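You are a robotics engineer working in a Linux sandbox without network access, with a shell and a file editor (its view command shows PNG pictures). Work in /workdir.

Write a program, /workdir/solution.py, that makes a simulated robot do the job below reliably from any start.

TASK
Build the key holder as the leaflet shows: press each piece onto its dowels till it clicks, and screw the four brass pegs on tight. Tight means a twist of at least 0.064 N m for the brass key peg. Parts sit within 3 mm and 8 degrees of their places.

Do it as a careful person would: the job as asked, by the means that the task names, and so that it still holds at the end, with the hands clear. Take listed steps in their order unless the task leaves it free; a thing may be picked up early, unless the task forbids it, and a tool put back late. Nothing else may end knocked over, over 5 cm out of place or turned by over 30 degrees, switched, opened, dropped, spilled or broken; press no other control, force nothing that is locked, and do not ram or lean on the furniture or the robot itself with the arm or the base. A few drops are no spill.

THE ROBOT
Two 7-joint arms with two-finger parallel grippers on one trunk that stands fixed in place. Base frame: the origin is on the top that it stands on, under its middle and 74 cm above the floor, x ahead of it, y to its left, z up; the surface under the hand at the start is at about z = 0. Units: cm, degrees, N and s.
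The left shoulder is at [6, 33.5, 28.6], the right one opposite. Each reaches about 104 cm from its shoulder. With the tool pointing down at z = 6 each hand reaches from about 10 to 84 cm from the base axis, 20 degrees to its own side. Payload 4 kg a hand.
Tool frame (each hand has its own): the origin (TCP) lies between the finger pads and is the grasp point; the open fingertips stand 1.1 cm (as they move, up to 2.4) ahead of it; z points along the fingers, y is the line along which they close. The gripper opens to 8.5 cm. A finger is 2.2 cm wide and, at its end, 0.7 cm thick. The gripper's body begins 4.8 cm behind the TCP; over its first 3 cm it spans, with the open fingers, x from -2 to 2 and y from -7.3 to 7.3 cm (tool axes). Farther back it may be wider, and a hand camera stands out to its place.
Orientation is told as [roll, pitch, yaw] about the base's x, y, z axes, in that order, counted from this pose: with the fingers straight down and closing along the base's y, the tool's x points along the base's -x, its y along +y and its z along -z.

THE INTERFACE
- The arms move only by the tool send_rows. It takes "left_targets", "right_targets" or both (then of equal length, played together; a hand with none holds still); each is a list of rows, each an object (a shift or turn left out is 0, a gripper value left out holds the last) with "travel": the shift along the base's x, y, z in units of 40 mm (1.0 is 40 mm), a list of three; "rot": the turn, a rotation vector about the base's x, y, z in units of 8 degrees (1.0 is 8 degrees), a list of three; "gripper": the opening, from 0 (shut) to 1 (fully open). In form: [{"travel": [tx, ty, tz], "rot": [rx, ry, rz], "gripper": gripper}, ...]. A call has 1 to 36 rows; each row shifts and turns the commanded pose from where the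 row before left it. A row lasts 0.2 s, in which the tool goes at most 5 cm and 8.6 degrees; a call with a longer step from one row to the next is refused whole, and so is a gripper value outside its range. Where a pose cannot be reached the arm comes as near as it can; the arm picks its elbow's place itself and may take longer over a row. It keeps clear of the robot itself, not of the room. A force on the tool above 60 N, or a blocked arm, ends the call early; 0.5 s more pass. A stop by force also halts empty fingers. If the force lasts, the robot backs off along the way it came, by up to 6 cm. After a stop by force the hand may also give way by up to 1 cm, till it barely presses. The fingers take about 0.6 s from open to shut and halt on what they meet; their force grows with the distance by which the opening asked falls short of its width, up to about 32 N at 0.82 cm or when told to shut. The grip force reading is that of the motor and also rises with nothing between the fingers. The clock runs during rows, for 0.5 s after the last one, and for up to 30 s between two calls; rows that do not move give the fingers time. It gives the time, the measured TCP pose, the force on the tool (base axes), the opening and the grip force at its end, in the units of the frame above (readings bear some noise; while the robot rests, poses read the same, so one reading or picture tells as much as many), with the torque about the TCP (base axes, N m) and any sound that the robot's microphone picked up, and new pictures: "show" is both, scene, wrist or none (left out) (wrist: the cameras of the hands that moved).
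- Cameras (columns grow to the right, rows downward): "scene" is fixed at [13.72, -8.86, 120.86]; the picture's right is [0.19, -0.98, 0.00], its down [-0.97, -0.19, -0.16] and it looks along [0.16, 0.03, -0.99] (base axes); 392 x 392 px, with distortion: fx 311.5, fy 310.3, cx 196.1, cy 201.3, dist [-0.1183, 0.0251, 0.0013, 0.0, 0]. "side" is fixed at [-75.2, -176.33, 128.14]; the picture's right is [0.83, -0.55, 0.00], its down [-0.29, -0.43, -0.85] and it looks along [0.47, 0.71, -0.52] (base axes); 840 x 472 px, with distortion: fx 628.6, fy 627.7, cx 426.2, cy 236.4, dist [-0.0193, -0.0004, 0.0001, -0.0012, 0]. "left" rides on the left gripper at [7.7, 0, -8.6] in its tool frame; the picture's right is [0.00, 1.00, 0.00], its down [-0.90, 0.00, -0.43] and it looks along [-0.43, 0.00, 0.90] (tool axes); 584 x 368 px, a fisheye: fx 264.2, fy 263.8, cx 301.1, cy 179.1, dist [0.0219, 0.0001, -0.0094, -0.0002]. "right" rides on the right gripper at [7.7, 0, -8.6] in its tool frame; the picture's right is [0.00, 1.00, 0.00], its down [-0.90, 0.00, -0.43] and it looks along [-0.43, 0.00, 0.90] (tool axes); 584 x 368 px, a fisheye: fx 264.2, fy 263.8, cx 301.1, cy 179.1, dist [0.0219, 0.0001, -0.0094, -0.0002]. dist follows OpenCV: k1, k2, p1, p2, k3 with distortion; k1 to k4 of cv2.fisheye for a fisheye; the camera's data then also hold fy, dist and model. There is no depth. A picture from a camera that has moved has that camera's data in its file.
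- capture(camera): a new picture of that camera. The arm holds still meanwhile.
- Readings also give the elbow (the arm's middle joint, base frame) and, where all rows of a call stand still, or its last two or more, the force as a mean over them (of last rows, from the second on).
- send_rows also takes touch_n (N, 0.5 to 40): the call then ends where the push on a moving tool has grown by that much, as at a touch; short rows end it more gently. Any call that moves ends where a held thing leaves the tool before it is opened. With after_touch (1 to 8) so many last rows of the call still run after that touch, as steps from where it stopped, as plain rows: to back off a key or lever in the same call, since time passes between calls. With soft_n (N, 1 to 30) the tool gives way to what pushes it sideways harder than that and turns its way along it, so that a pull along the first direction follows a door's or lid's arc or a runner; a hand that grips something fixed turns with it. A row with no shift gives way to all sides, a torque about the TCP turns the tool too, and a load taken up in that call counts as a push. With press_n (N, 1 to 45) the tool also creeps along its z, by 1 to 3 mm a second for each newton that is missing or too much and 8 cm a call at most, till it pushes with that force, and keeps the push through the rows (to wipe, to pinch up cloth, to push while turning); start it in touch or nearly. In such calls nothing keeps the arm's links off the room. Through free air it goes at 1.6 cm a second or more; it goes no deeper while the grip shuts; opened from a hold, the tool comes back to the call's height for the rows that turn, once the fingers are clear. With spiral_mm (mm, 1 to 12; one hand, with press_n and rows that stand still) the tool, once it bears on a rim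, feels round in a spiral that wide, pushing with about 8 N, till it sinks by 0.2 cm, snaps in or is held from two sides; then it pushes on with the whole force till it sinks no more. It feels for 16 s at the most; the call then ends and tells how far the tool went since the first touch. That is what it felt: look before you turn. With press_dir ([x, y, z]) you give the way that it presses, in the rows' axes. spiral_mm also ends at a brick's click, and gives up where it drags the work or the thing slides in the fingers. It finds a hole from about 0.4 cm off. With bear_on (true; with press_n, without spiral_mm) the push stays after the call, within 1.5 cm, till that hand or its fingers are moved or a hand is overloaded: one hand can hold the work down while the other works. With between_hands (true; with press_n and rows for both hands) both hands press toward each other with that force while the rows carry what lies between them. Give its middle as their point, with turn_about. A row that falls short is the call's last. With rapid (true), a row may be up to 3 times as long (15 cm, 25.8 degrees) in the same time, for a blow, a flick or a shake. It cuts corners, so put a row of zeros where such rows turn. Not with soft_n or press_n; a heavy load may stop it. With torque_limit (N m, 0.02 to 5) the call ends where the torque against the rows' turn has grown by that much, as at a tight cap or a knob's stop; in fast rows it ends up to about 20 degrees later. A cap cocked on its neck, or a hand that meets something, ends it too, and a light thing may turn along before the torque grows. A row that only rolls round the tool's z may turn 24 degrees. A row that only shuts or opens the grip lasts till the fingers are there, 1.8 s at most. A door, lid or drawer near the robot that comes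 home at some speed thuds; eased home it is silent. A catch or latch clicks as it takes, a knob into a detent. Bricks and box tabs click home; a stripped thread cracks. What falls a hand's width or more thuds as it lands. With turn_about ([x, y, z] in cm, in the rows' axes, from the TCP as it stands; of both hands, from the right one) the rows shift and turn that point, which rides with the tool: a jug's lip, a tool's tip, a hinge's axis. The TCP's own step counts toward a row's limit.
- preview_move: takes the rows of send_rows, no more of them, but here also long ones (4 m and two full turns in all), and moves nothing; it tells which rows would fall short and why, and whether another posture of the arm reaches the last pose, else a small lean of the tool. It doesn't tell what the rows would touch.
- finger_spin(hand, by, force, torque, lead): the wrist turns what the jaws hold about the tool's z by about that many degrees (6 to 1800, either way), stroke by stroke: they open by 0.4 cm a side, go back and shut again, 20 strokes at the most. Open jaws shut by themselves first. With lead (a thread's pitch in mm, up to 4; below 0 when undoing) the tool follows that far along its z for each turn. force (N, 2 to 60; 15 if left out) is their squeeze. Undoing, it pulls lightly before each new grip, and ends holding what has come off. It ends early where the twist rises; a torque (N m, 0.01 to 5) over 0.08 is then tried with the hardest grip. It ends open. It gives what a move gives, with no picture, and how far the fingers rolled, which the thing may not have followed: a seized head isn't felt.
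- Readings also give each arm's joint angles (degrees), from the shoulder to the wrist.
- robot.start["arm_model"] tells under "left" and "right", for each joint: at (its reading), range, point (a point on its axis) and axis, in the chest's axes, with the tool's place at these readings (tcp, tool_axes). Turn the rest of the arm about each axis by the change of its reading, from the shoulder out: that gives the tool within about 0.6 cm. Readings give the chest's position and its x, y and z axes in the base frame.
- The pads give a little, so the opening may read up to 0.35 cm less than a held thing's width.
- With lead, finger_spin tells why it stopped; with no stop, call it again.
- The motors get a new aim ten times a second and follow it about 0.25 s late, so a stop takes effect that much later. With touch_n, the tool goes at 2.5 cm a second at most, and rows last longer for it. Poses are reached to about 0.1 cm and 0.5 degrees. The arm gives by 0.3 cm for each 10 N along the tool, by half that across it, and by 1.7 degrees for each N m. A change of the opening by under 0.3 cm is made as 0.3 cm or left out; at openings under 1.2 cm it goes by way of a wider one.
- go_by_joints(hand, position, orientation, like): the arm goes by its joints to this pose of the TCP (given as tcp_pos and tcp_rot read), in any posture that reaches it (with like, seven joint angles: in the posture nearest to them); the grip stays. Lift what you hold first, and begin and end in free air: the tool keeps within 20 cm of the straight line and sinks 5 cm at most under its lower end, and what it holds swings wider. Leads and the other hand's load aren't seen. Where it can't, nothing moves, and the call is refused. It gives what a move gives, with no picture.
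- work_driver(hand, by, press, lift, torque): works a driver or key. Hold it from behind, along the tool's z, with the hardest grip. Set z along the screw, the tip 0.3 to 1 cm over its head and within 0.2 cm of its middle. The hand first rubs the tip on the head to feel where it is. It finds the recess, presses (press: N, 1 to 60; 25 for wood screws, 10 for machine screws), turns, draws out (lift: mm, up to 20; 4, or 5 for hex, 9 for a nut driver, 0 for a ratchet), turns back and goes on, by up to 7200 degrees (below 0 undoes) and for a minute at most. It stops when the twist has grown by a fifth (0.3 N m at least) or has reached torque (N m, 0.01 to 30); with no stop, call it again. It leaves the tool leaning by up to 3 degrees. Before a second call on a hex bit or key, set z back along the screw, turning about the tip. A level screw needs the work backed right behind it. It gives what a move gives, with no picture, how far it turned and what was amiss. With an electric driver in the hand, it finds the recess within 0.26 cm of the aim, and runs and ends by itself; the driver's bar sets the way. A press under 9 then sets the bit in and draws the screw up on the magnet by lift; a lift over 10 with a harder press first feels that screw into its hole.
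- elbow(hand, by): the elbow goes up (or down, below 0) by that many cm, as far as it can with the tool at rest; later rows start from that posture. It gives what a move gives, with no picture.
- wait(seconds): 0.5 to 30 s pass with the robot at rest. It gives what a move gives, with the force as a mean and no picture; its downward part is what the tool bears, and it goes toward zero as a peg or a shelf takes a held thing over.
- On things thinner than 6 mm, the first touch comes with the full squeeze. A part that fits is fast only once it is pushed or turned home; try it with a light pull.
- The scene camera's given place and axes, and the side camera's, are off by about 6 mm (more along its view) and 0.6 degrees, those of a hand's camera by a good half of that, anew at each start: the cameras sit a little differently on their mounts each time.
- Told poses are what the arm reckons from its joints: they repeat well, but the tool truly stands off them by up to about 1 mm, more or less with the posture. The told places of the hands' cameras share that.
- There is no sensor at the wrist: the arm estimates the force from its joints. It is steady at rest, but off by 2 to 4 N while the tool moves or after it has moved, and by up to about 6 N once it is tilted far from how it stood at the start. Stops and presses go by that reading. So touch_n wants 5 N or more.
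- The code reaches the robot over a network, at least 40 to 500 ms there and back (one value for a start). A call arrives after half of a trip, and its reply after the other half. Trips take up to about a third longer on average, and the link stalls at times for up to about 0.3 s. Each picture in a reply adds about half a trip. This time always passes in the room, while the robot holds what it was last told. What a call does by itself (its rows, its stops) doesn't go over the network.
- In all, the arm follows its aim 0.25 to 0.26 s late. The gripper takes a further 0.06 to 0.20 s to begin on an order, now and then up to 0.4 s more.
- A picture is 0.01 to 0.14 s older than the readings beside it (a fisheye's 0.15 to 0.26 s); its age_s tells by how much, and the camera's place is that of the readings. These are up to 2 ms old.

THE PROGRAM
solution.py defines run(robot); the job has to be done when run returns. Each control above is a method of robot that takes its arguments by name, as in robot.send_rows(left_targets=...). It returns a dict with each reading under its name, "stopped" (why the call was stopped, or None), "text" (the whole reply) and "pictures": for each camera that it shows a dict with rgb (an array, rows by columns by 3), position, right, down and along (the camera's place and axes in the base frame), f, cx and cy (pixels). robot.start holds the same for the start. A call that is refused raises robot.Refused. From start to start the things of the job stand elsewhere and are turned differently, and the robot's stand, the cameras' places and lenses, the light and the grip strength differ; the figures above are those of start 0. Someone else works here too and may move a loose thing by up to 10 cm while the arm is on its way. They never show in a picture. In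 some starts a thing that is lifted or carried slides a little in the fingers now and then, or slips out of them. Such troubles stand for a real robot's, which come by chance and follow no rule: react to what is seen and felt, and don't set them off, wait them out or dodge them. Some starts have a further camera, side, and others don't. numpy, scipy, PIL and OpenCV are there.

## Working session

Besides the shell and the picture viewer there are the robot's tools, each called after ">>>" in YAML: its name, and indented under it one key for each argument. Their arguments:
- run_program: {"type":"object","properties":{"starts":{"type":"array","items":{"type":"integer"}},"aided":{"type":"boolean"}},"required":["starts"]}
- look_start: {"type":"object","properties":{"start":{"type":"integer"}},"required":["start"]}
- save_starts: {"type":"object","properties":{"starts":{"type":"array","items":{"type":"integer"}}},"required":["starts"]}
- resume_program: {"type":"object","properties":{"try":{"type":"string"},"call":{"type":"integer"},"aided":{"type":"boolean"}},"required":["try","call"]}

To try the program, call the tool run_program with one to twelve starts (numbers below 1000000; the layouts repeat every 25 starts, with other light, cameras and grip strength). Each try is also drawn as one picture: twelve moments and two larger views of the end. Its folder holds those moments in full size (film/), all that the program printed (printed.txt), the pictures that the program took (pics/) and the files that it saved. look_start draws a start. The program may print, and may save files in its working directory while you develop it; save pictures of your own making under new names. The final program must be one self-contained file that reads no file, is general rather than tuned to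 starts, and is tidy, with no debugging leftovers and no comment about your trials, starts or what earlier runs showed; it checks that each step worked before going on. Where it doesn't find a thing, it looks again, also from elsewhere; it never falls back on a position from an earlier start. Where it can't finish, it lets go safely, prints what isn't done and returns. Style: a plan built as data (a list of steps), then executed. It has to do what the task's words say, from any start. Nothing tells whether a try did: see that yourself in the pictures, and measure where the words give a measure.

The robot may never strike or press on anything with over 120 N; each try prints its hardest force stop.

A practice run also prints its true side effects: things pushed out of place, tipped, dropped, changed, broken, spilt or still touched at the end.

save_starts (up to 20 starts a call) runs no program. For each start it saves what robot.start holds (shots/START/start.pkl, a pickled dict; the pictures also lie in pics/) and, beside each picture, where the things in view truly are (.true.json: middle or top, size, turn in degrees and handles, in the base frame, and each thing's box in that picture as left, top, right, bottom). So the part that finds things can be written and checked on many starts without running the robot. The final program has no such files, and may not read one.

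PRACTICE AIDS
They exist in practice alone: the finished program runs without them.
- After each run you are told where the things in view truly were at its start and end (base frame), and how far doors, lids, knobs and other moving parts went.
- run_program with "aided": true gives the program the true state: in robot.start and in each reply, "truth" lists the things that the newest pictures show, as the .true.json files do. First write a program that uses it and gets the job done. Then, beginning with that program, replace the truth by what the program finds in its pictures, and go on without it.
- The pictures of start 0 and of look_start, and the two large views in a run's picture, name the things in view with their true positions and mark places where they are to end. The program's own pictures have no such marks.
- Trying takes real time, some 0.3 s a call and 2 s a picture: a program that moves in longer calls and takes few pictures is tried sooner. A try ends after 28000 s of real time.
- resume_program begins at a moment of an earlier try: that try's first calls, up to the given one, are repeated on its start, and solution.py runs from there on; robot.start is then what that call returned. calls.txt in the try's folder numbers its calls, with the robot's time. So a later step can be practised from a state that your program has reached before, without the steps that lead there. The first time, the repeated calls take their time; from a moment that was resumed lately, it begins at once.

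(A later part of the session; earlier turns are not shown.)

```bash
cd /workdir; ls -la . src dev runs; cat src/a_geom.py src/b_kit.py
```

```text
.:
total 80
drwxr-xr-x  9 agent agent  4096 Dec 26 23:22 .
drwxr-xr-x 22 root  root   4096 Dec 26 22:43 ..
drwxr-xr-x  2 agent agent  4096 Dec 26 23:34 __pycache__
drwxr-xr-x  2 agent agent  4096 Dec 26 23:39 dev
drwxr-xr-x  2 agent agent  4096 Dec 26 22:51 pics
drwxr-xr-x 11 agent agent  4096 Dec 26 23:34 runs
drwxr-xr-x 27 agent agent  4096 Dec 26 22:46 shots
-rw-r--r--  1 agent agent 34679 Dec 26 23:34 solution.py
drwxr-xr-x  2 agent agent  4096 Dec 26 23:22 src
drwxr-xr-x  3 agent agent  4096 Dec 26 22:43 start0
-rw-r--r--  1 agent agent   675 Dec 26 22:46 summ.py
-rw-r--r--  1 agent agent   449 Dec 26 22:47 summ2.py

dev:
total 136
drwxr-xr-x 2 agent agent 4096 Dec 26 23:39 .
drwxr-xr-x 9 agent agent 4096 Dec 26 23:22 ..
-rw-r--r-- 1 agent agent 4398 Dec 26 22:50 base.py
-rwxr-xr-x 1 agent agent  162 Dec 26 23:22 build.sh
-rw-r--r-- 1 agent agent 1163 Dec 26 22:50 e1.py
-rw-r--r-- 1 agent agent 1714 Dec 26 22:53 e2.py
-rw-r--r-- 1 agent agent 2007 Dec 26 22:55 e3.py
-rw-r--r-- 1 agent agent 2388 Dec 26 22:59 e4.py
-rw-r--r-- 1 agent agent 5372 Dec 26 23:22 e5.py
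-rw-r--r-- 1 agent agent 1555 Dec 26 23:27 e6.py
-rw-r--r-- 1 agent agent 4405 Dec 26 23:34 e7.py
-rw-r--r-- 1 agent agent 1426 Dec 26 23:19 lib.py
-rw-r--r-- 1 agent agent  686 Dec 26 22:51 mont.py
-rw-r--r-- 1 agent agent  591 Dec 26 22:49 t1.py
-rw-r--r-- 1 agent agent  891 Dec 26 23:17 t10.py
-rw-r--r-- 1 agent agent  694 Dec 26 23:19 t11.py
-rw-r--r-- 1 agent agent  827 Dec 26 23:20 t12.py
-rw-r--r-- 1 agent agent  157 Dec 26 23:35 t13.py
-rw-r--r-- 1 agent agent  594 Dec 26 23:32 t14.py
-rw-r--r-- 1 agent agent 1062 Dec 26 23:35 t15.py
-rw-r--r-- 1 agent agent  793 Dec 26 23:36 t16.py
-rw-r--r-- 1 agent agent 1492 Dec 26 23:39 t17.py
-rw-r--r-- 1 agent agent 1551 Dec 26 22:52 t2.py
-rw-r--r-- 1 agent agent 2525 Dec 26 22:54 t3.py
-rw-r--r-- 1 agent agent  819 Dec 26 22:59 t4.py
-rw-r--r-- 1 agent agent 1551 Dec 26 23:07 t5.py
-rw-r--r-- 1 agent agent  672 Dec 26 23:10 t6.py
-rw-r--r-- 1 agent agent  324 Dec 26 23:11 t7.py
-rw-r--r-- 1 agent agent  343 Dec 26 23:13 t8.py
-rw-r--r-- 1 agent agent 1010 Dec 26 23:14 t9.py
-rw-r--r-- 1 agent agent 1204 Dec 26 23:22 x_log.py

runs:
total 44
drwxr-xr-x 11 agent agent 4096 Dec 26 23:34 .
drwxr-xr-x  9 agent agent 4096 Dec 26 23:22 ..
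drwxr-xr-x  4 agent agent 4096 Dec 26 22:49 003_start0
drwxr-xr-x  4 agent agent 4096 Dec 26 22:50 004_start0
drwxr-xr-x  4 agent agent 4096 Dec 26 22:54 005_start0
drwxr-xr-x  4 agent agent 4096 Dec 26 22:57 006_start2
drwxr-xr-x  4 agent agent 4096 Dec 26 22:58 006_start4
drwxr-xr-x  4 agent agent 4096 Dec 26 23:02 007_start0
drwxr-xr-x  4 agent agent 4096 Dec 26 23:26 008_start0
drwxr-xr-x  4 agent agent 4096 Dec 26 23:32 009_start0
drwxr-xr-x  4 agent agent 4096 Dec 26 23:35 010_start0

src:
total 44
drwxr-xr-x 2 agent agent  4096 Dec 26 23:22 .
drwxr-xr-x 9 agent agent  4096 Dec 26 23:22 ..
-rw-r--r-- 1 agent agent  5812 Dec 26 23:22 a_geom.py
-rw-r--r-- 1 agent agent  2934 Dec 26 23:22 b_kit.py
-rw-r--r-- 1 agent agent  3423 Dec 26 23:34 bb_gripper.py
-rw-r--r-- 1 agent agent 10912 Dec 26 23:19 c_view.py
-rw-r--r-- 1 agent agent  5989 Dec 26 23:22 d_hand.py
"""Builds the key holder: pieces are pressed onto their dowels, pegs screwed onto their studs.

Lengths are in cm and angles in degrees. Poses are 4 x 4 matrices in the base frame.
"""
import math
from dataclasses import dataclass, field
from functools import lru_cache

import cv2
import numpy as np
from scipy.spatial import ConvexHull
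from scipy.spatial.transform import Rotation


# ---------------------------------------------------------------------------------------------
# Poses
# ---------------------------------------------------------------------------------------------

def shift(x=0.0, y=0.0, z=0.0):
    pose = np.eye(4)
    pose[:3, 3] = x, y, z
    return pose


def turn(x=0.0, y=0.0, z=0.0):
    """The turn with this rotation vector."""
    pose = np.eye(4)
    pose[:3, :3] = Rotation.from_rotvec([x, y, z], degrees=True).as_matrix()
    return pose


def inverse(pose):
    return np.linalg.inv(pose)


def apply(pose, points):
    return np.asarray(points, float) @ pose[:3, :3].T + pose[:3, 3]


def rotvec(pose):
    return Rotation.from_matrix(pose[:3, :3]).as_rotvec(degrees=True)


def heading(vector):
    return math.degrees(math.atan2(vector[1], vector[0]))


def angle_between(u, v):
    return math.degrees(math.atan2(np.linalg.norm(np.cross(u, v)), np.dot(u, v)))


def wrap(angle, period=360.0):
    return (angle + period / 2) % period - period / 2


def unit(vectors):
    return vectors / np.maximum(np.linalg.norm(vectors, axis=-1, keepdims=True), 1e-9)


def nudged(pose, step, axes=np.eye(3)):
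    """The pose shifted by step[:3] and turned about its own origin by step[3:], in these axes."""
    out = turn(*(axes @ step[3:])) @ pose
    out[:3, 3] = pose[:3, 3] + axes @ step[:3]
    return out


def difference(pose, other):
    """The step for nudged() that leads from other to pose."""
    return np.r_[pose[:3, 3] - other[:3, 3], rotvec(pose @ inverse(other))]


def distance(pose, other):
    """How far apart two poses are on the table."""
    return float(np.linalg.norm(pose[:2, 3] - other[:2, 3]))


UP = np.array([0.0, 0.0, 1.0])
DOWN = turn(y=180)


# ---------------------------------------------------------------------------------------------
# Shapes
# ---------------------------------------------------------------------------------------------

def rectangle(width, length, x=0.0, y=0.0):
    return np.array([(1, -1), (1, 1), (-1, 1), (-1, -1)]) * (width / 2, length / 2) + (x, y)


def circle(radius, x=0.0, y=0.0, corners=24):
    angles = np.arange(corners) * 2 * math.pi / corners
    return radius * np.c_[np.cos(angles), np.sin(angles)] + (x, y)


def mirrored(*half):
    """A closed outline from the corners of its right half, given from the bottom up."""
    return np.array([*half, *[(-x, y) for x, y in reversed(half)]], float)


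class Solid:
    """An outline, scaled by a profile of (scale, z), with marks painted on its top.

    It keeps points along its edges, each with the normals of the two faces that meet there.
    """
    CELL = 0.05

    def __init__(self, outline, profile, marks=(), spacing=0.25):
        self.outline = np.array(outline, float)
        self.scales, self.levels = np.array(profile, float).T
        self.top = self.levels[-1]
        rings = np.array([np.c_[self.outline * s, np.full(len(outline), z)] for s, z in profile])
        self.corners = rings.reshape(-1, 3)
        self.size = np.ptp(self.corners, axis=0)
        following = np.roll(rings, -1, axis=1)
        walls = unit(np.cross(following[:-1] - rings[:-1], rings[1:] - rings[:-1]))
        caps = np.tile(UP, (1, len(outline), 1))
        faces = np.concatenate([-caps, walls, caps])
        edges = []
        for i, j in np.ndindex(*rings.shape[:2]):
            edges.append((rings[i, j], following[i, j], faces[i, j], faces[i + 1, j]))
            if i + 1 < len(rings):
                edges.append((rings[i, j], rings[i + 1, j], walls[i, j - 1], walls[i, j]))
        for mark in marks:
            mark = np.c_[mark, np.full(len(mark), self.top)]
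            edges += [(a, b, UP, UP) for a, b in zip(mark, np.roll(mark, -1, axis=0))][:1 if len(mark) == 2 else None]
        rows = []
        for a, b, first, second in edges:
            length = np.linalg.norm(b - a)
            count = max(1, round(length / spacing))
            rows += [np.r_[a + (b - a) * (k + 0.5) / count, (b - a) / length, first, second, length / count]
                     for k in range(count)]
        self.edges = np.array(rows)
        self.origin = self.outline.min(axis=0) - 2 * self.CELL
        cells = (self.outline - self.origin) / self.CELL
        self.mask = np.zeros(np.ceil(cells.max(axis=0))[::-1].astype(int) + 3, np.uint8)
        cv2.fillPoly(self.mask, [np.round(cells).astype(np.int32)], 1)

    def contains(self, points):
        scale = np.interp(points[..., 2], self.levels, self.scales)
        cells = np.round((points[..., :2] / scale[..., None] - self.origin) / self.CELL).astype(int)
        cells = np.clip(cells, 0, np.array(self.mask.shape[::-1]) - 1)
        within = (points[..., 2] > self.levels[0]) & (points[..., 2] < self.top)
        return within & (self.mask[cells[..., 1], cells[..., 0]] > 0)


def slab(outline, height, marks=(), spacing=0.25):
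    """A flat piece cut to this outline, with its origin at half height."""
    return Solid(outline, [(1, -height / 2), (1, height / 2)], marks, spacing)


def bar(length, height):
    return slab(rectangle(length, 1.4), height, spacing=0.4)


BOARD_TOP = 1.2
DOWEL_HEIGHT = 0.8
BOARD = Solid([(12.5, -6.4), (12.5, 20.6), (-12.5, 14.6), (-12.5, -6.4)], [(1, 0), (1, BOARD_TOP)], spacing=1.0)
DOWEL = Solid(circle(1, corners=12), [(0.3, 0), (0.3, 0.7), (0.22, DOWEL_HEIGHT)], spacing=0.3)
STUD = Solid(circle(1, corners=12), [(0.27, 0), (0.27, 0.8)], spacing=0.3)


# ---------------------------------------------------------------------------------------------
# The kit, as the leaflet shows it. Board frame: x to the right, y toward the roof.
# ---------------------------------------------------------------------------------------------

@dataclass(eq=False)
class Kind:
    name: str
    solid: Solid
    holes: list
    period: float                   # it looks the same after a turn of so many degrees
    colours: list = None

    @property
    def height(self):
        return self.solid.size[2]


def pair(x, y):
    return [(-x, -y), (x, y)]


WINDOW = Kind("window", slab(rectangle(4.2, 4.2), 1.6, [rectangle(1.35, 1.35, *c) for c in rectangle(1.72, 1.72)]), pair(1.1, 0), 90)
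DOOR = Kind("door", slab(rectangle(4.2, 8.4), 1.6), pair(0, 2.6), 180)
SIEVE = Kind("sieve", slab(circle(1.9, corners=36), 1.6), [(0, 0)], 90)
PESTLE = Kind("pestle", slab(mirrored((0.5, -2.9), (0.8, -2.5), (0.8, -1.2), (0.5, -0.5), (0.5, 0.5), (0.8, 1.2), (0.8, 2.5), (0.5, 2.9)), 1.8), pair(0, 1.8), 180)
POT = Kind("pot", slab(mirrored((1.1, -1.3), (1.8, -0.6), (1.9, 0.2), (1.4, 1.3)), 2.0), pair(0.8, 0), 360)
MORTAR = Kind("mortar", slab(mirrored((1.7, -2.2), (1.7, -1.5), (1.0, -0.7), (1.83, 0.6), (1.9, 2.2)), 2.2), pair(0, 1.5), 360)
STOVE = Kind("stove", slab(rectangle(6.0, 3.8), 2.2, [rectangle(2.65, 1.75, 0, -0.65), rectangle(5.7, 0.5, 0, 1.5)]), pair(1.8, 0), 360)
ROOF = Kind("roof", bar(26.6, 4.0), pair(10, 0), 180)
LEDGE = Kind("ledge", bar(24.0, 3.2), pair(9, 0), 180)
SHELF = Kind("shelf", bar(8.8, 2.6), pair(2.8, 0), 180)
JAR = Kind("water jar", slab(mirrored((0.85, -1.9), (1.5, -0.8), (1.5, 0.4), (0.7, 1.2), (0.9, 1.9)), 2.0), pair(0, 0.7), 360)
CHEESE = Kind("cheese", slab(circle(1.3), 1.8), [(0, 0)], 0)
PEG = Kind("brass peg", Solid(circle(1), [(0.9, -1.7), (0.9, -0.7), (0.5, -0.68), (0.5, 0.3), (1.0, 0.7), (0.95, 1.45), (0.55, 1.7)]), [(0, 0)], 0)


@dataclass(eq=False)
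class Step:
    page: int
    kind: Kind
    place: tuple                    # x, y and turn on the board

    @property
    def seat(self):
        x, y, angle = self.place
        return shift(x, y, BOARD_TOP + self.kind.height / 2) @ turn(z=angle)

    @property
    def pins(self):
        pin = STUD if self.kind is PEG else DOWEL
        return [(pin, self.seat @ shift(x, y, -self.kind.height / 2)) for x, y in self.kind.holes]


PLAN = [
    Step(2, WINDOW, (8.4, 13.6, 0)),
    Step(2, DOOR, (8.4, 5.0, 0)),
    Step(2, PEG, (-9, -4.2, 0)),
    Step(2, PEG, (-3, -4.2, 0)),
    Step(2, PEG, (3, -4.2, 0)),
    Step(2, PEG, (9, -4.2, 0)),
    Step(3, SIEVE, (1.4, 13.8, 0)),
    Step(3, PESTLE, (0.2, 8.2, 0)),
    Step(3, POT, (-7.8, 6.0, 0)),
    Step(3, MORTAR, (0.2, 3.0, 0)),
    Step(3, STOVE, (-7.8, 2.7, 0)),
    Step(4, ROOF, (0, 16.8, 13.5)),
    Step(4, LEDGE, (0, 0, 0)),
    Step(4, SHELF, (-7.2, 9.2, 0)),
    Step(4, JAR, (-4.8, 11.9, 0)),
    Step(4, CHEESE, (-9.8, 11.3, 0)),
]
```

```bash
cd /workdir; cat src/bb_gripper.py src/c_view.py
```

```text
# ---------------------------------------------------------------------------------------------
# The gripper's shape, in the tool frame
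# ---------------------------------------------------------------------------------------------

def fingertip(width):
    """How far the fingertips stand ahead of the TCP at this opening."""
    return math.sqrt(5.72 ** 2 - (width / 2 - 0.5) ** 2) - 3.27


def box(xs, ys, zs):
    return np.array([(x, y, z) for x in xs for y in ys for z in zs], float)


def gripper_pieces(width):
    """The corners of the palm and of each finger's pad and links."""
    half, tip = width / 2, fingertip(width)
    finger = [(1.1, [(half, tip), (half + 0.75, tip), (half + 0.8, tip - 3.8), (half, tip - 3.8)]),
              (0.8, [(half + 0.7, tip - 1.3), (half + 1.25, tip - 1.4), (half + 1.5, tip - 3.8), (half + 0.7, tip - 3.8)]),
              (1.4, [(half + 0.2, tip - 3.7), (half + 1.5, tip - 3.7), (half + 3.2, tip - 4.7), (half + 3.2, tip - 5.6),
                     (6.8, -8.8), (3.0, -8.8), (half + 0.2, tip - 4.9)]),
              (1.95, [(half + 0.1, tip - 4.1), (half + 1.2, tip - 4.0), (half + 1.4, tip - 4.8), (2.0, -8.0), (0.7, -7.6)])]
    pieces = [np.array([(x, side * y, z) for x in (-thick, thick) for y, z in outline])
              for side in (-1, 1) for thick, outline in finger]
    return [*pieces, box((-3.1, 3.1), (-3.6, 3.6), (-10, -6.6))]


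def drum(radius, low, high, x=0.0, y=0.0):
    return np.array([(*corner, z) for corner in circle(radius, x, y, 12) for z in (low, high)])


def filled(corners, spacing):
    """Points on the surface of the convex body with these corners."""
    points = []
    for a, b, c in corners[ConvexHull(corners).simplices]:
        count = math.ceil(max(np.linalg.norm([b - a, c - a, c - b], axis=1)) / spacing)
        shares = np.array([(i, j) for i in range(count + 1) for j in range(count + 1 - i)]) / count
        points.append(a + shares @ np.array([b - a, c - a]))
    points = np.concatenate([corners, *points])
    first = np.unique(np.round(points / (0.7 * spacing)), axis=0, return_index=True)[1]
    return np.r_[corners, points[first]]


WRIST = np.concatenate([filled(piece, 1.5) for piece in (
    drum(3.9, -26, -10), drum(5.0, -35, -26), box((-5.6, 3), (-2, 2), (-12, -8.3)),
    box((3, 9.7), (-2, 2), (-12, -8.2)), box((3, 7.4), (-4.7, 4.7), (-16.7, -13.8)))])


@lru_cache(maxsize=None)
def hand_shape(width):
    """Points on the fingers, the camera and the wrist."""
    pieces = gripper_pieces(width)
    return np.concatenate([WRIST, *(filled(piece, 0.4 if piece[:, 2].min() > -3 else 1.0) for piece in pieces)])


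class Hull:
    """A convex obstacle."""

    def __init__(self, corners):
        self.planes = np.unique(np.round(ConvexHull(corners).equations, 4), axis=0)
        self.low, self.high = corners.min(axis=0), corners.max(axis=0)


def clearance(points, hulls, enough=2.0):
    """The least gap between the points and the obstacles, as far as it is below enough."""
    least, low, high = enough, points.min(axis=0), points.max(axis=0)
    for hull in hulls:
        if (low < hull.high + enough).all() and (high > hull.low - enough).all():
            near = points[((points > hull.low - enough) & (points < hull.high + enough)).all(axis=1)]
            if len(near):
                least = min(least, (near @ hull.planes[:, :3].T + hull.planes[:, 3]).max(axis=1).min())
    return least


# ---------------------------------------------------------------------------------------------
# Pictures, and fitting shapes to them
# ---------------------------------------------------------------------------------------------

def sample(image, pixels):
    flat = pixels.reshape(len(pixels), -1, 2).astype(np.float32)
    values = cv2.remap(image, flat[..., 0], flat[..., 1], cv2.INTER_LINEAR, borderMode=cv2.BORDER_REPLICATE)
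    return values.reshape(pixels.shape[:-1] + image.shape[2:])


class View:
    """A picture of a hand's fisheye camera; mount is the correction of the camera's told pose."""
    DIRECTIONS = 12

    def __init__(self, picture, tool, width, mount):
        left, _, right = np.linalg.svd(np.array([picture[k] for k in ("right", "down", "along")], float).T)
        self.told = shift(*picture["position"])
        self.told[:3, :3] = left @ right
        self.pose = self.told @ mount
        self.tool = tool
        self.focal = np.array([picture["f"], picture["fy"]])
        self.centre = np.array([picture["cx"], picture["cy"]])
        self.lens = np.r_[np.array(picture["dist"], float)[3::-1], 1.0]
        self.image = cv2.GaussianBlur(np.asarray(picture["rgb"], np.float32), (0, 0), 0.6)
        rows, columns = np.indices(self.image.shape[:2])
        self.pixels = np.dstack([columns, rows]).astype(np.float32)
        self.in_lens = (np.linalg.norm((self.pixels - self.centre) / self.focal, axis=2) < 1.1).astype(np.uint8)
        self.in_lens[:3] = self.in_lens[-3:] = self.in_lens[:, :3] = self.in_lens[:, -3:] = 0
        self.free = self.in_lens.copy()
        for corners in gripper_pieces(width):
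            self.cover(apply(tool, corners), 2)
        self._edges = None

    @property
    def eye(self):
        return self.pose[:3, 3]

    def project(self, points):
        local = (points - self.eye) @ self.pose[:3, :3]
        radius = np.hypot(local[..., 0], local[..., 1]) + 1e-9
        angle = np.minimum(np.arctan2(radius, local[..., 2]), 1.5)
        return local[..., :2] * (angle * np.polyval(self.lens, angle ** 2) / radius)[..., None] * self.focal + self.centre

    def on_level(self, pixels, z):
        """Where the rays of these pixels meet the level z."""
        flat = (pixels - self.centre) / self.focal
        bent = np.linalg.norm(flat, axis=-1, keepdims=True) + 1e-9
        angle = bent
        for _ in range(4):
            angle = bent / np.polyval(self.lens, angle ** 2)
        rays = np.concatenate([flat * np.sin(angle) / bent, np.cos(angle)], axis=-1) @ self.pose[:3, :3].T
        return self.eye + rays * (z - self.eye[2]) / np.minimum(rays[..., 2:], -0.05)

    def scale(self, point):
        """Pixels to the cm at this point."""
        return self.focal[0] / np.linalg.norm(point - self.eye)

    def outline(self, corners, margin=0):
        """The mask of the convex body with these corners."""
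        mask = np.zeros_like(self.in_lens)
        between = np.linspace(0, 1, 9)[:, None, None, None]
        corners = corners[::max(1, len(corners) // 32) | 1]
        points = (corners[:, None] * between + corners[None] * (1 - between)).reshape(-1, 3)
        hull = cv2.convexHull(np.round(self.project(points)).astype(np.int32))
        cv2.fillConvexPoly(mask, hull, 1)
        if margin:
            cv2.polylines(mask, [hull], True, 1, 2 * margin)
        return mask

    def cover(self, corners, margin):
        self.free[self.outline(corners, margin) > 0] = 0

    def shows(self, pixels, mask=None):
        cells = np.clip(np.round(pixels).astype(int), 0, np.array(self.free.shape[::-1]) - 1)
        return (self.free if mask is None else mask)[cells[..., 1], cells[..., 0]] > 0

    @property
    def edges(self):
        """For each direction, how clearly an edge with that normal runs through each pixel."""
        if self._edges is None:
            logs = np.log(self.image + 25)
            gx, gy = (cv2.Sobel(logs, cv2.CV_32F, *d, scale=1 / 8) for d in ((1, 0), (0, 1)))
            xx, xy, yy = (cv2.GaussianBlur((a * b).mean(axis=2), (0, 0), 0.8) for a, b in ((gx, gx), (gx, gy), (gy, gy)))
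            strength = np.sqrt(np.hypot(xx - yy, 2 * xy))
            strength = strength / (strength + 0.035)
            normal = 0.5 * np.arctan2(2 * xy, xx - yy)
            self._edges = np.array([strength * np.cos(normal - k * math.pi / self.DIRECTIONS) ** 8
                                    for k in range(self.DIRECTIONS)], np.float32)
        return self._edges


def visible_edges(view, bodies, blockers=(), depth=True):
    """Points, directions and lengths of the edges that the camera sees of (solid, pose) bodies."""
    found = []
    for solid, pose in bodies:
        edges = solid.edges
        sight = unit(apply(inverse(pose), view.eye) - edges[:, :3])
        first, second = (sight * edges[:, 6:9]).sum(axis=1), (sight * edges[:, 9:12]).sum(axis=1)
        bend = (edges[:, 6:9] * edges[:, 9:12]).sum(axis=1)
        wide = np.minimum(first, second) * view.scale(pose[:3, 3]) > 2.5
        keep = (first * second < 0) | (wide & ((bend < 0.75) | (bend > 0.9999)) & (solid not in (DOWEL, STUD)))
        keep &= np.abs((sight * edges[:, 3:6]).sum(axis=1)) < 0.93
        edges, sight = edges[keep], sight[keep]
        if depth and solid not in (DOWEL, STUD, BOARD):
            start = edges[:, :3] + 0.08 * unit(edges[:, 6:9] + edges[:, 9:12])
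            path = start[:, None] + sight[:, None] * np.arange(0.2, 3.5, 0.25)[:, None]
            edges = edges[~solid.contains(path).any(axis=1)]
        found.append(np.c_[apply(pose, edges[:, :3]), edges[:, 3:6] @ pose[:3, :3].T, edges[:, 12]])
    found = np.concatenate(found)
    sight = unit(view.eye - found[:, :3])
    for solid, pose in blockers:
        near = np.linalg.norm(found[:, :3] - pose[:3, 3], axis=1) < np.linalg.norm(solid.size) / 2 + 6
        path = found[near, None, :3] + sight[near, None] * np.arange(0.4, 7, 0.3)[:, None]
        near[near] = solid.contains(apply(inverse(pose), path)).any(axis=1)
        found, sight = found[~near], sight[~near]
    return found[:, :3], found[:, 3:6], found[:, 6]


def image_normals(view, points, directions):
    pixels = view.project(points)
    along = unit(view.project(points + 0.01 * directions) - pixels)
    return pixels, np.c_[-along[:, 1], along[:, 0]]


def best_shift(view, bodies, reach, mask=None, depth=False):
    """The shift in pixels at which the edges of the bodies match the picture best, and how well."""
    points, directions, lengths = visible_edges(view, bodies, depth=depth)
    pixels, normals = image_normals(view, points, directions)
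    shown = np.flatnonzero(view.shows(pixels, mask))
    if len(shown) < max(8, 0.3 * len(points)):
        return np.zeros(2), 0.0
    shown = shown[::max(1, len(shown) // 90)]
    bins = np.round(np.arctan2(normals[shown, 1], normals[shown, 0]) * View.DIRECTIONS / math.pi).astype(int)
    steps = np.arange(-reach, reach + 1)
    cells = np.round(pixels[shown]).astype(int)
    columns = np.clip(cells[:, 0, None] + steps, 0, view.free.shape[1] - 1)
    rows = np.clip(cells[:, 1, None] + steps, 0, view.free.shape[0] - 1)
    values = view.edges[bins[:, None, None] % View.DIRECTIONS, rows[:, :, None], columns[:, None, :]]
    scores = np.tensordot(lengths[shown] / lengths[shown].sum(), values, 1)
    row, column = np.unravel_index(scores.argmax(), scores.shape)
    return steps[[column, row]].astype(float), float(scores[row, column])


def shifted_in_picture(view, pose, pixels):
    """The pose moved on its level so that its origin moves by these pixels."""
    origin = pose[:3, 3]
    return shift(*(view.on_level(view.project(origin) + pixels, origin[2]) - origin)) @ pose


@dataclass
class Fit:
    pose: np.ndarray
    support: float          # the share of the expected edges that the picture bears out
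    seen: float             # the share of them that lies in the picture's free part
    spread: np.ndarray      # covariance of the step for nudged()


def refine(view, bodies, pose, slack, axes=np.eye(3), blockers=(), mask=None, windows=(2.5, 2.0, 1.5, 1.0, 1.0, 0.8)):
    """Moves a group of bodies, given in the frame pose, onto the picture's edges.

    slack says how far the pose may be off, as a step for nudged() in these axes.
    """
    slack = np.maximum(np.array(slack, float), 1e-4)
    start, total = pose, np.zeros(6)
    offsets = np.arange(-6, 6.1, 0.5)
    local = None
    for count, window in enumerate(windows):
        if count in (0, 2):
            points, directions, lengths = visible_edges(view, [(s, pose @ p) for s, p in bodies], blockers)
            shown = view.shows(view.project(points), mask)
            if shown.sum() < 8:
                return Fit(pose, 0.0, 0.0, np.diag(slack ** 2))
            seen = lengths[shown].sum() / lengths.sum()
            local, axial, lengths = apply(inverse(pose), points[shown]), directions[shown] @ pose[:3, :3], lengths[shown]
        points = apply(pose, local)
        pixels, normals = image_normals(view, points, axial @ pose[:3, :3].T)
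        along = np.c_[normals[:, 1], -normals[:, 0]]
        grid = (pixels[:, None, None] + normals[:, None, None] * offsets[:, None, None]
                + along[:, None, None] * np.array([-1.0, 0, 1.0])[:, None])
        colours = sample(view.image, grid).mean(axis=2)
        slope = np.sqrt(((colours[:, 2:] - colours[:, :-2]) ** 2).mean(axis=2))
        clarity = slope / (slope + 0.035 * (colours[:, 1:-1].mean(axis=2) + 25))
        peaks = (slope[:, 1:-1] >= slope[:, :-2]) & (slope[:, 1:-1] > slope[:, 2:])
        at = (peaks * clarity[:, 1:-1] ** 2 * np.exp(-0.5 * (offsets[2:-2] / window) ** 2)).argmax(axis=1) + 1
        index = np.arange(len(at))
        before, peak, after = (slope[index, at + k] for k in (-1, 0, 1))
        miss = offsets[at + 1] + np.clip(0.25 * (before - after) / np.minimum(before - 2 * peak + after, -1e-6), -0.3, 0.3)
        clear = clarity[index, at] * peaks[index, at - 1]
        pull = np.stack([((view.project(points + 0.01 * axis) - pixels) * normals).sum(axis=1) / 0.01
                         for axis in axes.T], axis=1)
        jacobian = np.c_[pull, np.cross((points - pose[:3, 3]) @ axes, pull) * math.pi / 180]
        worth = clear ** 2 * np.minimum(1.0, lengths * view.scale(pose[:3, 3]) / 6) / 0.4 ** 2
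        step = np.zeros(6)
        for _ in range(4):
            weights = worth / (1 + ((miss - jacobian @ step) / (0.6 * window)) ** 2) ** 2
            information = (jacobian.T * weights) @ jacobian + np.diag(slack ** -2)
            step = np.linalg.solve(information, (jacobian.T * weights) @ miss - total / slack ** 2)
        total += step
        pose = nudged(start, total, axes)
    agree = np.minimum(1.0, clear / 0.6) * np.exp(-0.5 * ((miss - jacobian @ step) / 0.9) ** 2)
    return Fit(pose, float(np.average(agree, weights=lengths)), float(seen), np.linalg.inv(information))
```

```bash
cd /workdir; cat src/d_hand.py; cat dev/lib.py dev/x_log.py dev/t9.py dev/build.sh dev/mont.py
```

```text
# ---------------------------------------------------------------------------------------------
# The arms
# ---------------------------------------------------------------------------------------------

class Setback(Exception):
    """Something did not go as meant; the step can be tried anew."""


def line(start, goal, step=3.0, swing=8.0):
    """The poses on the straight way from start to goal."""
    change = difference(goal, start)
    count = max(1, math.ceil(np.linalg.norm(change[:3]) / step), math.ceil(np.linalg.norm(change[3:]) / swing))
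    return [nudged(start, change * (k + 1) / count) for k in range(count)]


def rows_through(start, poses):
    steps = [difference(pose, before) for before, pose in zip([start, *poses], poses)]
    return [{"travel": (step[:3] / 4).tolist(), "rot": (step[3:] / 8).tolist()} for step in steps]


class Link:
    """The robot and its latest readings."""

    def __init__(self, robot):
        self.robot = robot
        self.reading = robot.start

    def call(self, control, **arguments):
        try:
            reply = getattr(self.robot, control)(**arguments)
        except self.robot.Refused as refusal:
            raise Setback(f"{control} was refused: {refusal}") from refusal
        if "left_tcp_pos" in reply:
            self.reading = reply
        return reply


class Hand:
    """One arm. It moves in polar coordinates round its shoulder, in which no joint winds up."""
    UPPER_ARM, FOREARM, WRIST = 42.1, 31.4, 31.0
    OPEN = 8.5

    def __init__(self, link, name):
        self.link, self.name = link, name
        self.side = 1 if name == "left" else -1
        x, y, _ = link.reading["arm_model"][name]["point"][0]
        self.shoulder = np.array(link.reading["chest position"]) + (x, y, 0)
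        self.mount = np.eye(4)

    def read(self, what):
        return self.link.reading[f"{self.name}_{what}"]

    @property
    def pose(self):
        pose = shift(*self.read("tcp_pos"))
        pose[:3, :3] = Rotation.from_euler("xyz", self.read("tcp_rot"), degrees=True).as_matrix()
        return pose @ DOWN

    @property
    def width(self):
        return self.read("width")

    def polar(self, pose):
        """Bearing, radius, height, the tool's twist from the bearing, and its lean."""
        offset = pose[:3, 3] - self.shoulder
        bearing = heading(offset)
        local = turn(z=-bearing) @ pose
        lean = unit(np.cross(-UP, local[:3, 2])) * angle_between(-UP, local[:3, 2])
        twist = self.side * heading(-(turn(*-lean) @ local)[:3, 0]) % 360
        return np.array([bearing, math.hypot(*offset[:2]), pose[2, 3], twist, lean[0], lean[1]])

    def from_polar(self, bearing, radius, z, twist, lean_x=0.0, lean_y=0.0):
        return (shift(*self.shoulder[:2], z) @ turn(z=bearing) @ shift(radius)
                @ turn(lean_x, lean_y) @ turn(z=self.side * twist) @ DOWN)

    def present_polar(self):
        place = self.polar(self.pose)
        expected = 180 - self.read("joint angles")[6]
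        place[3] = expected + wrap(place[3] - expected)
        return place

    def arc(self, start, goal):
        """The poses on the way between two places in polar coordinates."""
        probes = [self.from_polar(*place) for place in np.linspace(start, goal, 7)]
        steps = np.array([difference(b, a) for a, b in zip(probes, probes[1:])])
        longest = max(np.linalg.norm(steps[:, :3], axis=1).max() / 4.0, np.linalg.norm(steps[:, 3:], axis=1).max() / 8.0)
        return [self.from_polar(*place) for place in np.linspace(start, goal, math.ceil(6 * longest) + 1)[1:]]

    def elbow_at(self, pose):
        """About where the elbow will be, or None if the pose is out of reach."""
        wrist = apply(pose, (0, 0, -self.WRIST))
        span = np.linalg.norm(wrist - self.shoulder)
        if not 25.3 < span < 72.6:
            return None
        along = (wrist - self.shoulder) / span
        up = unit(UP - along * along[2])
        swivel = math.radians(12 + 0.22 * (180 - self.polar(pose)[3]))
        out = up * math.cos(swivel) + self.side * np.cross(up, along) * math.sin(swivel)
        ahead = (span ** 2 + self.UPPER_ARM ** 2 - self.FOREARM ** 2) / (2 * span)
        elbow = self.shoulder + along * ahead + out * math.sqrt(self.UPPER_ARM ** 2 - ahead ** 2)
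        return elbow if angle_between(wrist - elbow, pose[:3, 2]) < 112 else None

    def can_follow(self, poses):
        poses = poses[(len(poses) - 1) % 3::3][:36]
        reply = self.link.call("preview_move", **{f"{self.name}_targets": rows_through(self.pose, poses)})
        return "every row is in reach" in reply["text"]

    def play(self, rows, **options):
        """Plays rows until they end or are stopped, and gives the last reply."""
        for first in range(0, len(rows), 36):
            reply = self.link.call("send_rows", **{f"{self.name}_targets": rows[first:first + 36]}, **options)
            if reply["stopped"]:
                break
        return reply

    def follow(self, poses, opening=None, rest=0, **options):
        rows = rows_through(self.pose, poses) + [{}] * rest
        if opening is not None:
            rows[0] = {**rows[0], "gripper": min(1.0, opening / self.OPEN)}
        return self.play(rows, **options)

    def move(self, goal, step=3.0, swing=8.0, **options):
        return self.follow(line(self.pose, goal, step, swing), **options)

    def settle(self, goal, gap=0.04, angle=0.25):
        """Goes to a pose close by and takes out what the joints' friction leaves."""
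        for _ in range(4):
            miss = difference(goal, self.pose)
            if np.linalg.norm(miss[:3]) < gap and np.linalg.norm(miss[3:]) < angle:
                break
            self.move(goal, 1.0, 4.0, rest=1)

    def grip(self, opening):
        self.play([{"gripper": min(1.0, opening / self.OPEN)}, {}])

    def look(self):
        return View(self.link.call("capture", camera=self.name)["pictures"][self.name], self.pose, self.width, self.mount)
import glob,pickle,json,time,sys,os
for _f in sorted(glob.glob('/workdir/src/[a-y]*.py')):
    exec(compile(open(_f).read(),_f,'exec'))
from mont import mont
np.set_printoptions(precision=3,suppress=True,linewidth=170)
def toolpose(r,h):
    T=np.eye(4); T[:3,:3]=Rotation.from_euler('xyz',r[h+'_tcp_rot'],degrees=True).as_matrix(); T=T@DOWN; T[:3,3]=r[h+'_tcp_pos']; return T
def oldview(l,mount=np.eye(4)):
    d,r=l[1],l[2]
    h=min(('left','right'),key=lambda h:np.linalg.norm(np.array(r[h+'_tcp_pos'])-d['position']))
    v=View(d,toolpose(r,h),r[h+'_width'],mount); v.hand=h; v.rgb=d['rgb']; return v
def overlay(v,bodies,sc=3,crop=None,blockers=(),col=(0,255,0),im=None,showmask=False):
    base=np.clip(v.image,0,255).astype(np.uint8) if im is None else None
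    if im is None:
        if showmask:
            base=base.copy(); e=cv2.morphologyEx(v.free,cv2.MORPH_GRADIENT,np.ones((2,2)))>0; base[e]=(255,0,255)
        im=cv2.resize(base,None,fx=sc,fy=sc,interpolation=cv2.INTER_CUBIC)
    if bodies:
        P=visible_edges(v,bodies,blockers)[0]; uv=v.project(P)
        for (x,y),ok in zip(uv,v.shows(uv)):
            cv2.circle(im,(int(((x+.5)*sc-.5)*16),int(((y+.5)*sc-.5)*16)),14,col if ok else (255,0,0),-1,cv2.LINE_AA,4)
    if crop is not None:
        c=v.project(np.array(crop[0],float)); r=crop[1]
        im=cv2.getRectSubPix(im,(int(2*r*sc),int(2*r*sc)),(float(c[0]*sc),float(c[1]*sc)))
    return im


import pickle, time
np.set_printoptions(precision=2, suppress=True, linewidth=170)
LOG = []; CALLS = []; TAG = ['']
_call = Link.call
def _logged(self, control, **a):
    r = _call(self, control, **a)
    CALLS.append((TAG[0], control, a, {k: v for k, v in r.items() if k not in ('pictures',)}))
    if control == 'capture':
        LOG.append((TAG[0], r['pictures'][a['camera']], {**{k: v for k, v in self.reading.items() if k != 'pictures'}, 'truth': r.get('truth'), 'camera': a['camera']}))
    return r
Link.call = _logged
def save():
    pickle.dump(LOG, open('log.pkl', 'wb')); pickle.dump(CALLS, open('calls.pkl', 'wb'))
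def extra(l):
    return [x[:220] for x in l['text'].split('\n') if not x.startswith(('left_', 'right_', 'chest', 'time', 'left joints', 'right joints', 'truth'))]
def sh(h, tag):
    l = h.link.reading
    print(tag, 't%.0f' % l['time'], h.read('tcp_pos'), h.read('tcp_rot'), 'F', h.read('force'), 'M', h.read('moment'), 'w', h.width, 'q', np.round(h.read('joint angles')).astype(int).tolist(), extra(l))
MR0 = shift(-0.028, 0.089, -0.735) @ turn(0.054, -0.277, -0.143); ML0 = shift(0.263, -0.197, 0.007) @ turn(0.084, 0.268, 0.311)
B0 = shift(25.6, -4.1, 0) @ turn(z=-90)
from lib import *
from base import Cam
def truth(s):
    th={}
    for f in glob.glob(f'../shots/{s}/pics/*.true.json'):
        for t in json.load(open(f))['things']:
            th[(t['name'],tuple(t['centre']))]=t
    return list(th.values())
def board_of(s):
    r=[t for t in truth(s) if 'roof' in t['name']][0]
    return shift(*r['centre'][:2])@turn(z=r['yaw']+13.5-90)@shift(-19.9,-9.9)
if __name__=='__main__':
  ims=[]
  for s in [0,1,2,3,5,8,10,12,13,16,21,22]:
    d=pickle.load(open(f'../shots/{s}/start.pkl','rb'))
    c=Cam(d['pictures']['scene']); B=board_of(s)
    X,Y=np.meshgrid(np.arange(-80,75,0.25),np.arange(60,-40,-0.25))
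    uv=c.proj(apply(B,np.dstack([X,Y,0*X]))).astype(np.float32)
    im=cv2.remap(c.rgb,uv[...,0],uv[...,1],cv2.INTER_CUBIC)
    for x in range(-80,75,10):
        for y in range(-40,61,10):
            cv2.circle(im,((x+80)*4,(60-y)*4),1 if x else 2,(255,0,255),-1)
    ims.append(im); print(s,c.p,B[:2,3])
  mont(ims,3,1.0,labels=[0,1,2,3,5,8,10,12,13,16,21,22])
#!/bin/bash
# usage: build.sh files...  -> solution.py
cat "$@" > /workdir/solution.py && python -m py_compile /workdir/solution.py && wc -l /workdir/solution.py
import sys,pickle,cv2,numpy as np
def mont(ims,cols,sc=1.0,out='../pics/m.png',labels=None):
    ims=[cv2.resize(np.ascontiguousarray(i),None,fx=sc,fy=sc,interpolation=cv2.INTER_CUBIC if sc>=1 else cv2.INTER_AREA) for i in ims]
    H=max(i.shape[0] for i in ims);W=max(i.shape[1] for i in ims)
    ims=[np.pad(i,((0,H-i.shape[0]),(0,W-i.shape[1]),(0,0))) for i in ims]
    if labels:
        for i,l in zip(ims,labels):
            cv2.putText(i,str(l),(4,16),0,0.5,(0,0,0),3);cv2.putText(i,str(l),(4,16),0,0.5,(255,255,0),1)
    while len(ims)%cols: ims.append(np.zeros_like(ims[0]))
    cv2.imwrite(out,np.vstack([np.hstack(ims[i:i+cols]) for i in range(0,len(ims),cols)])[...,::-1])
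```

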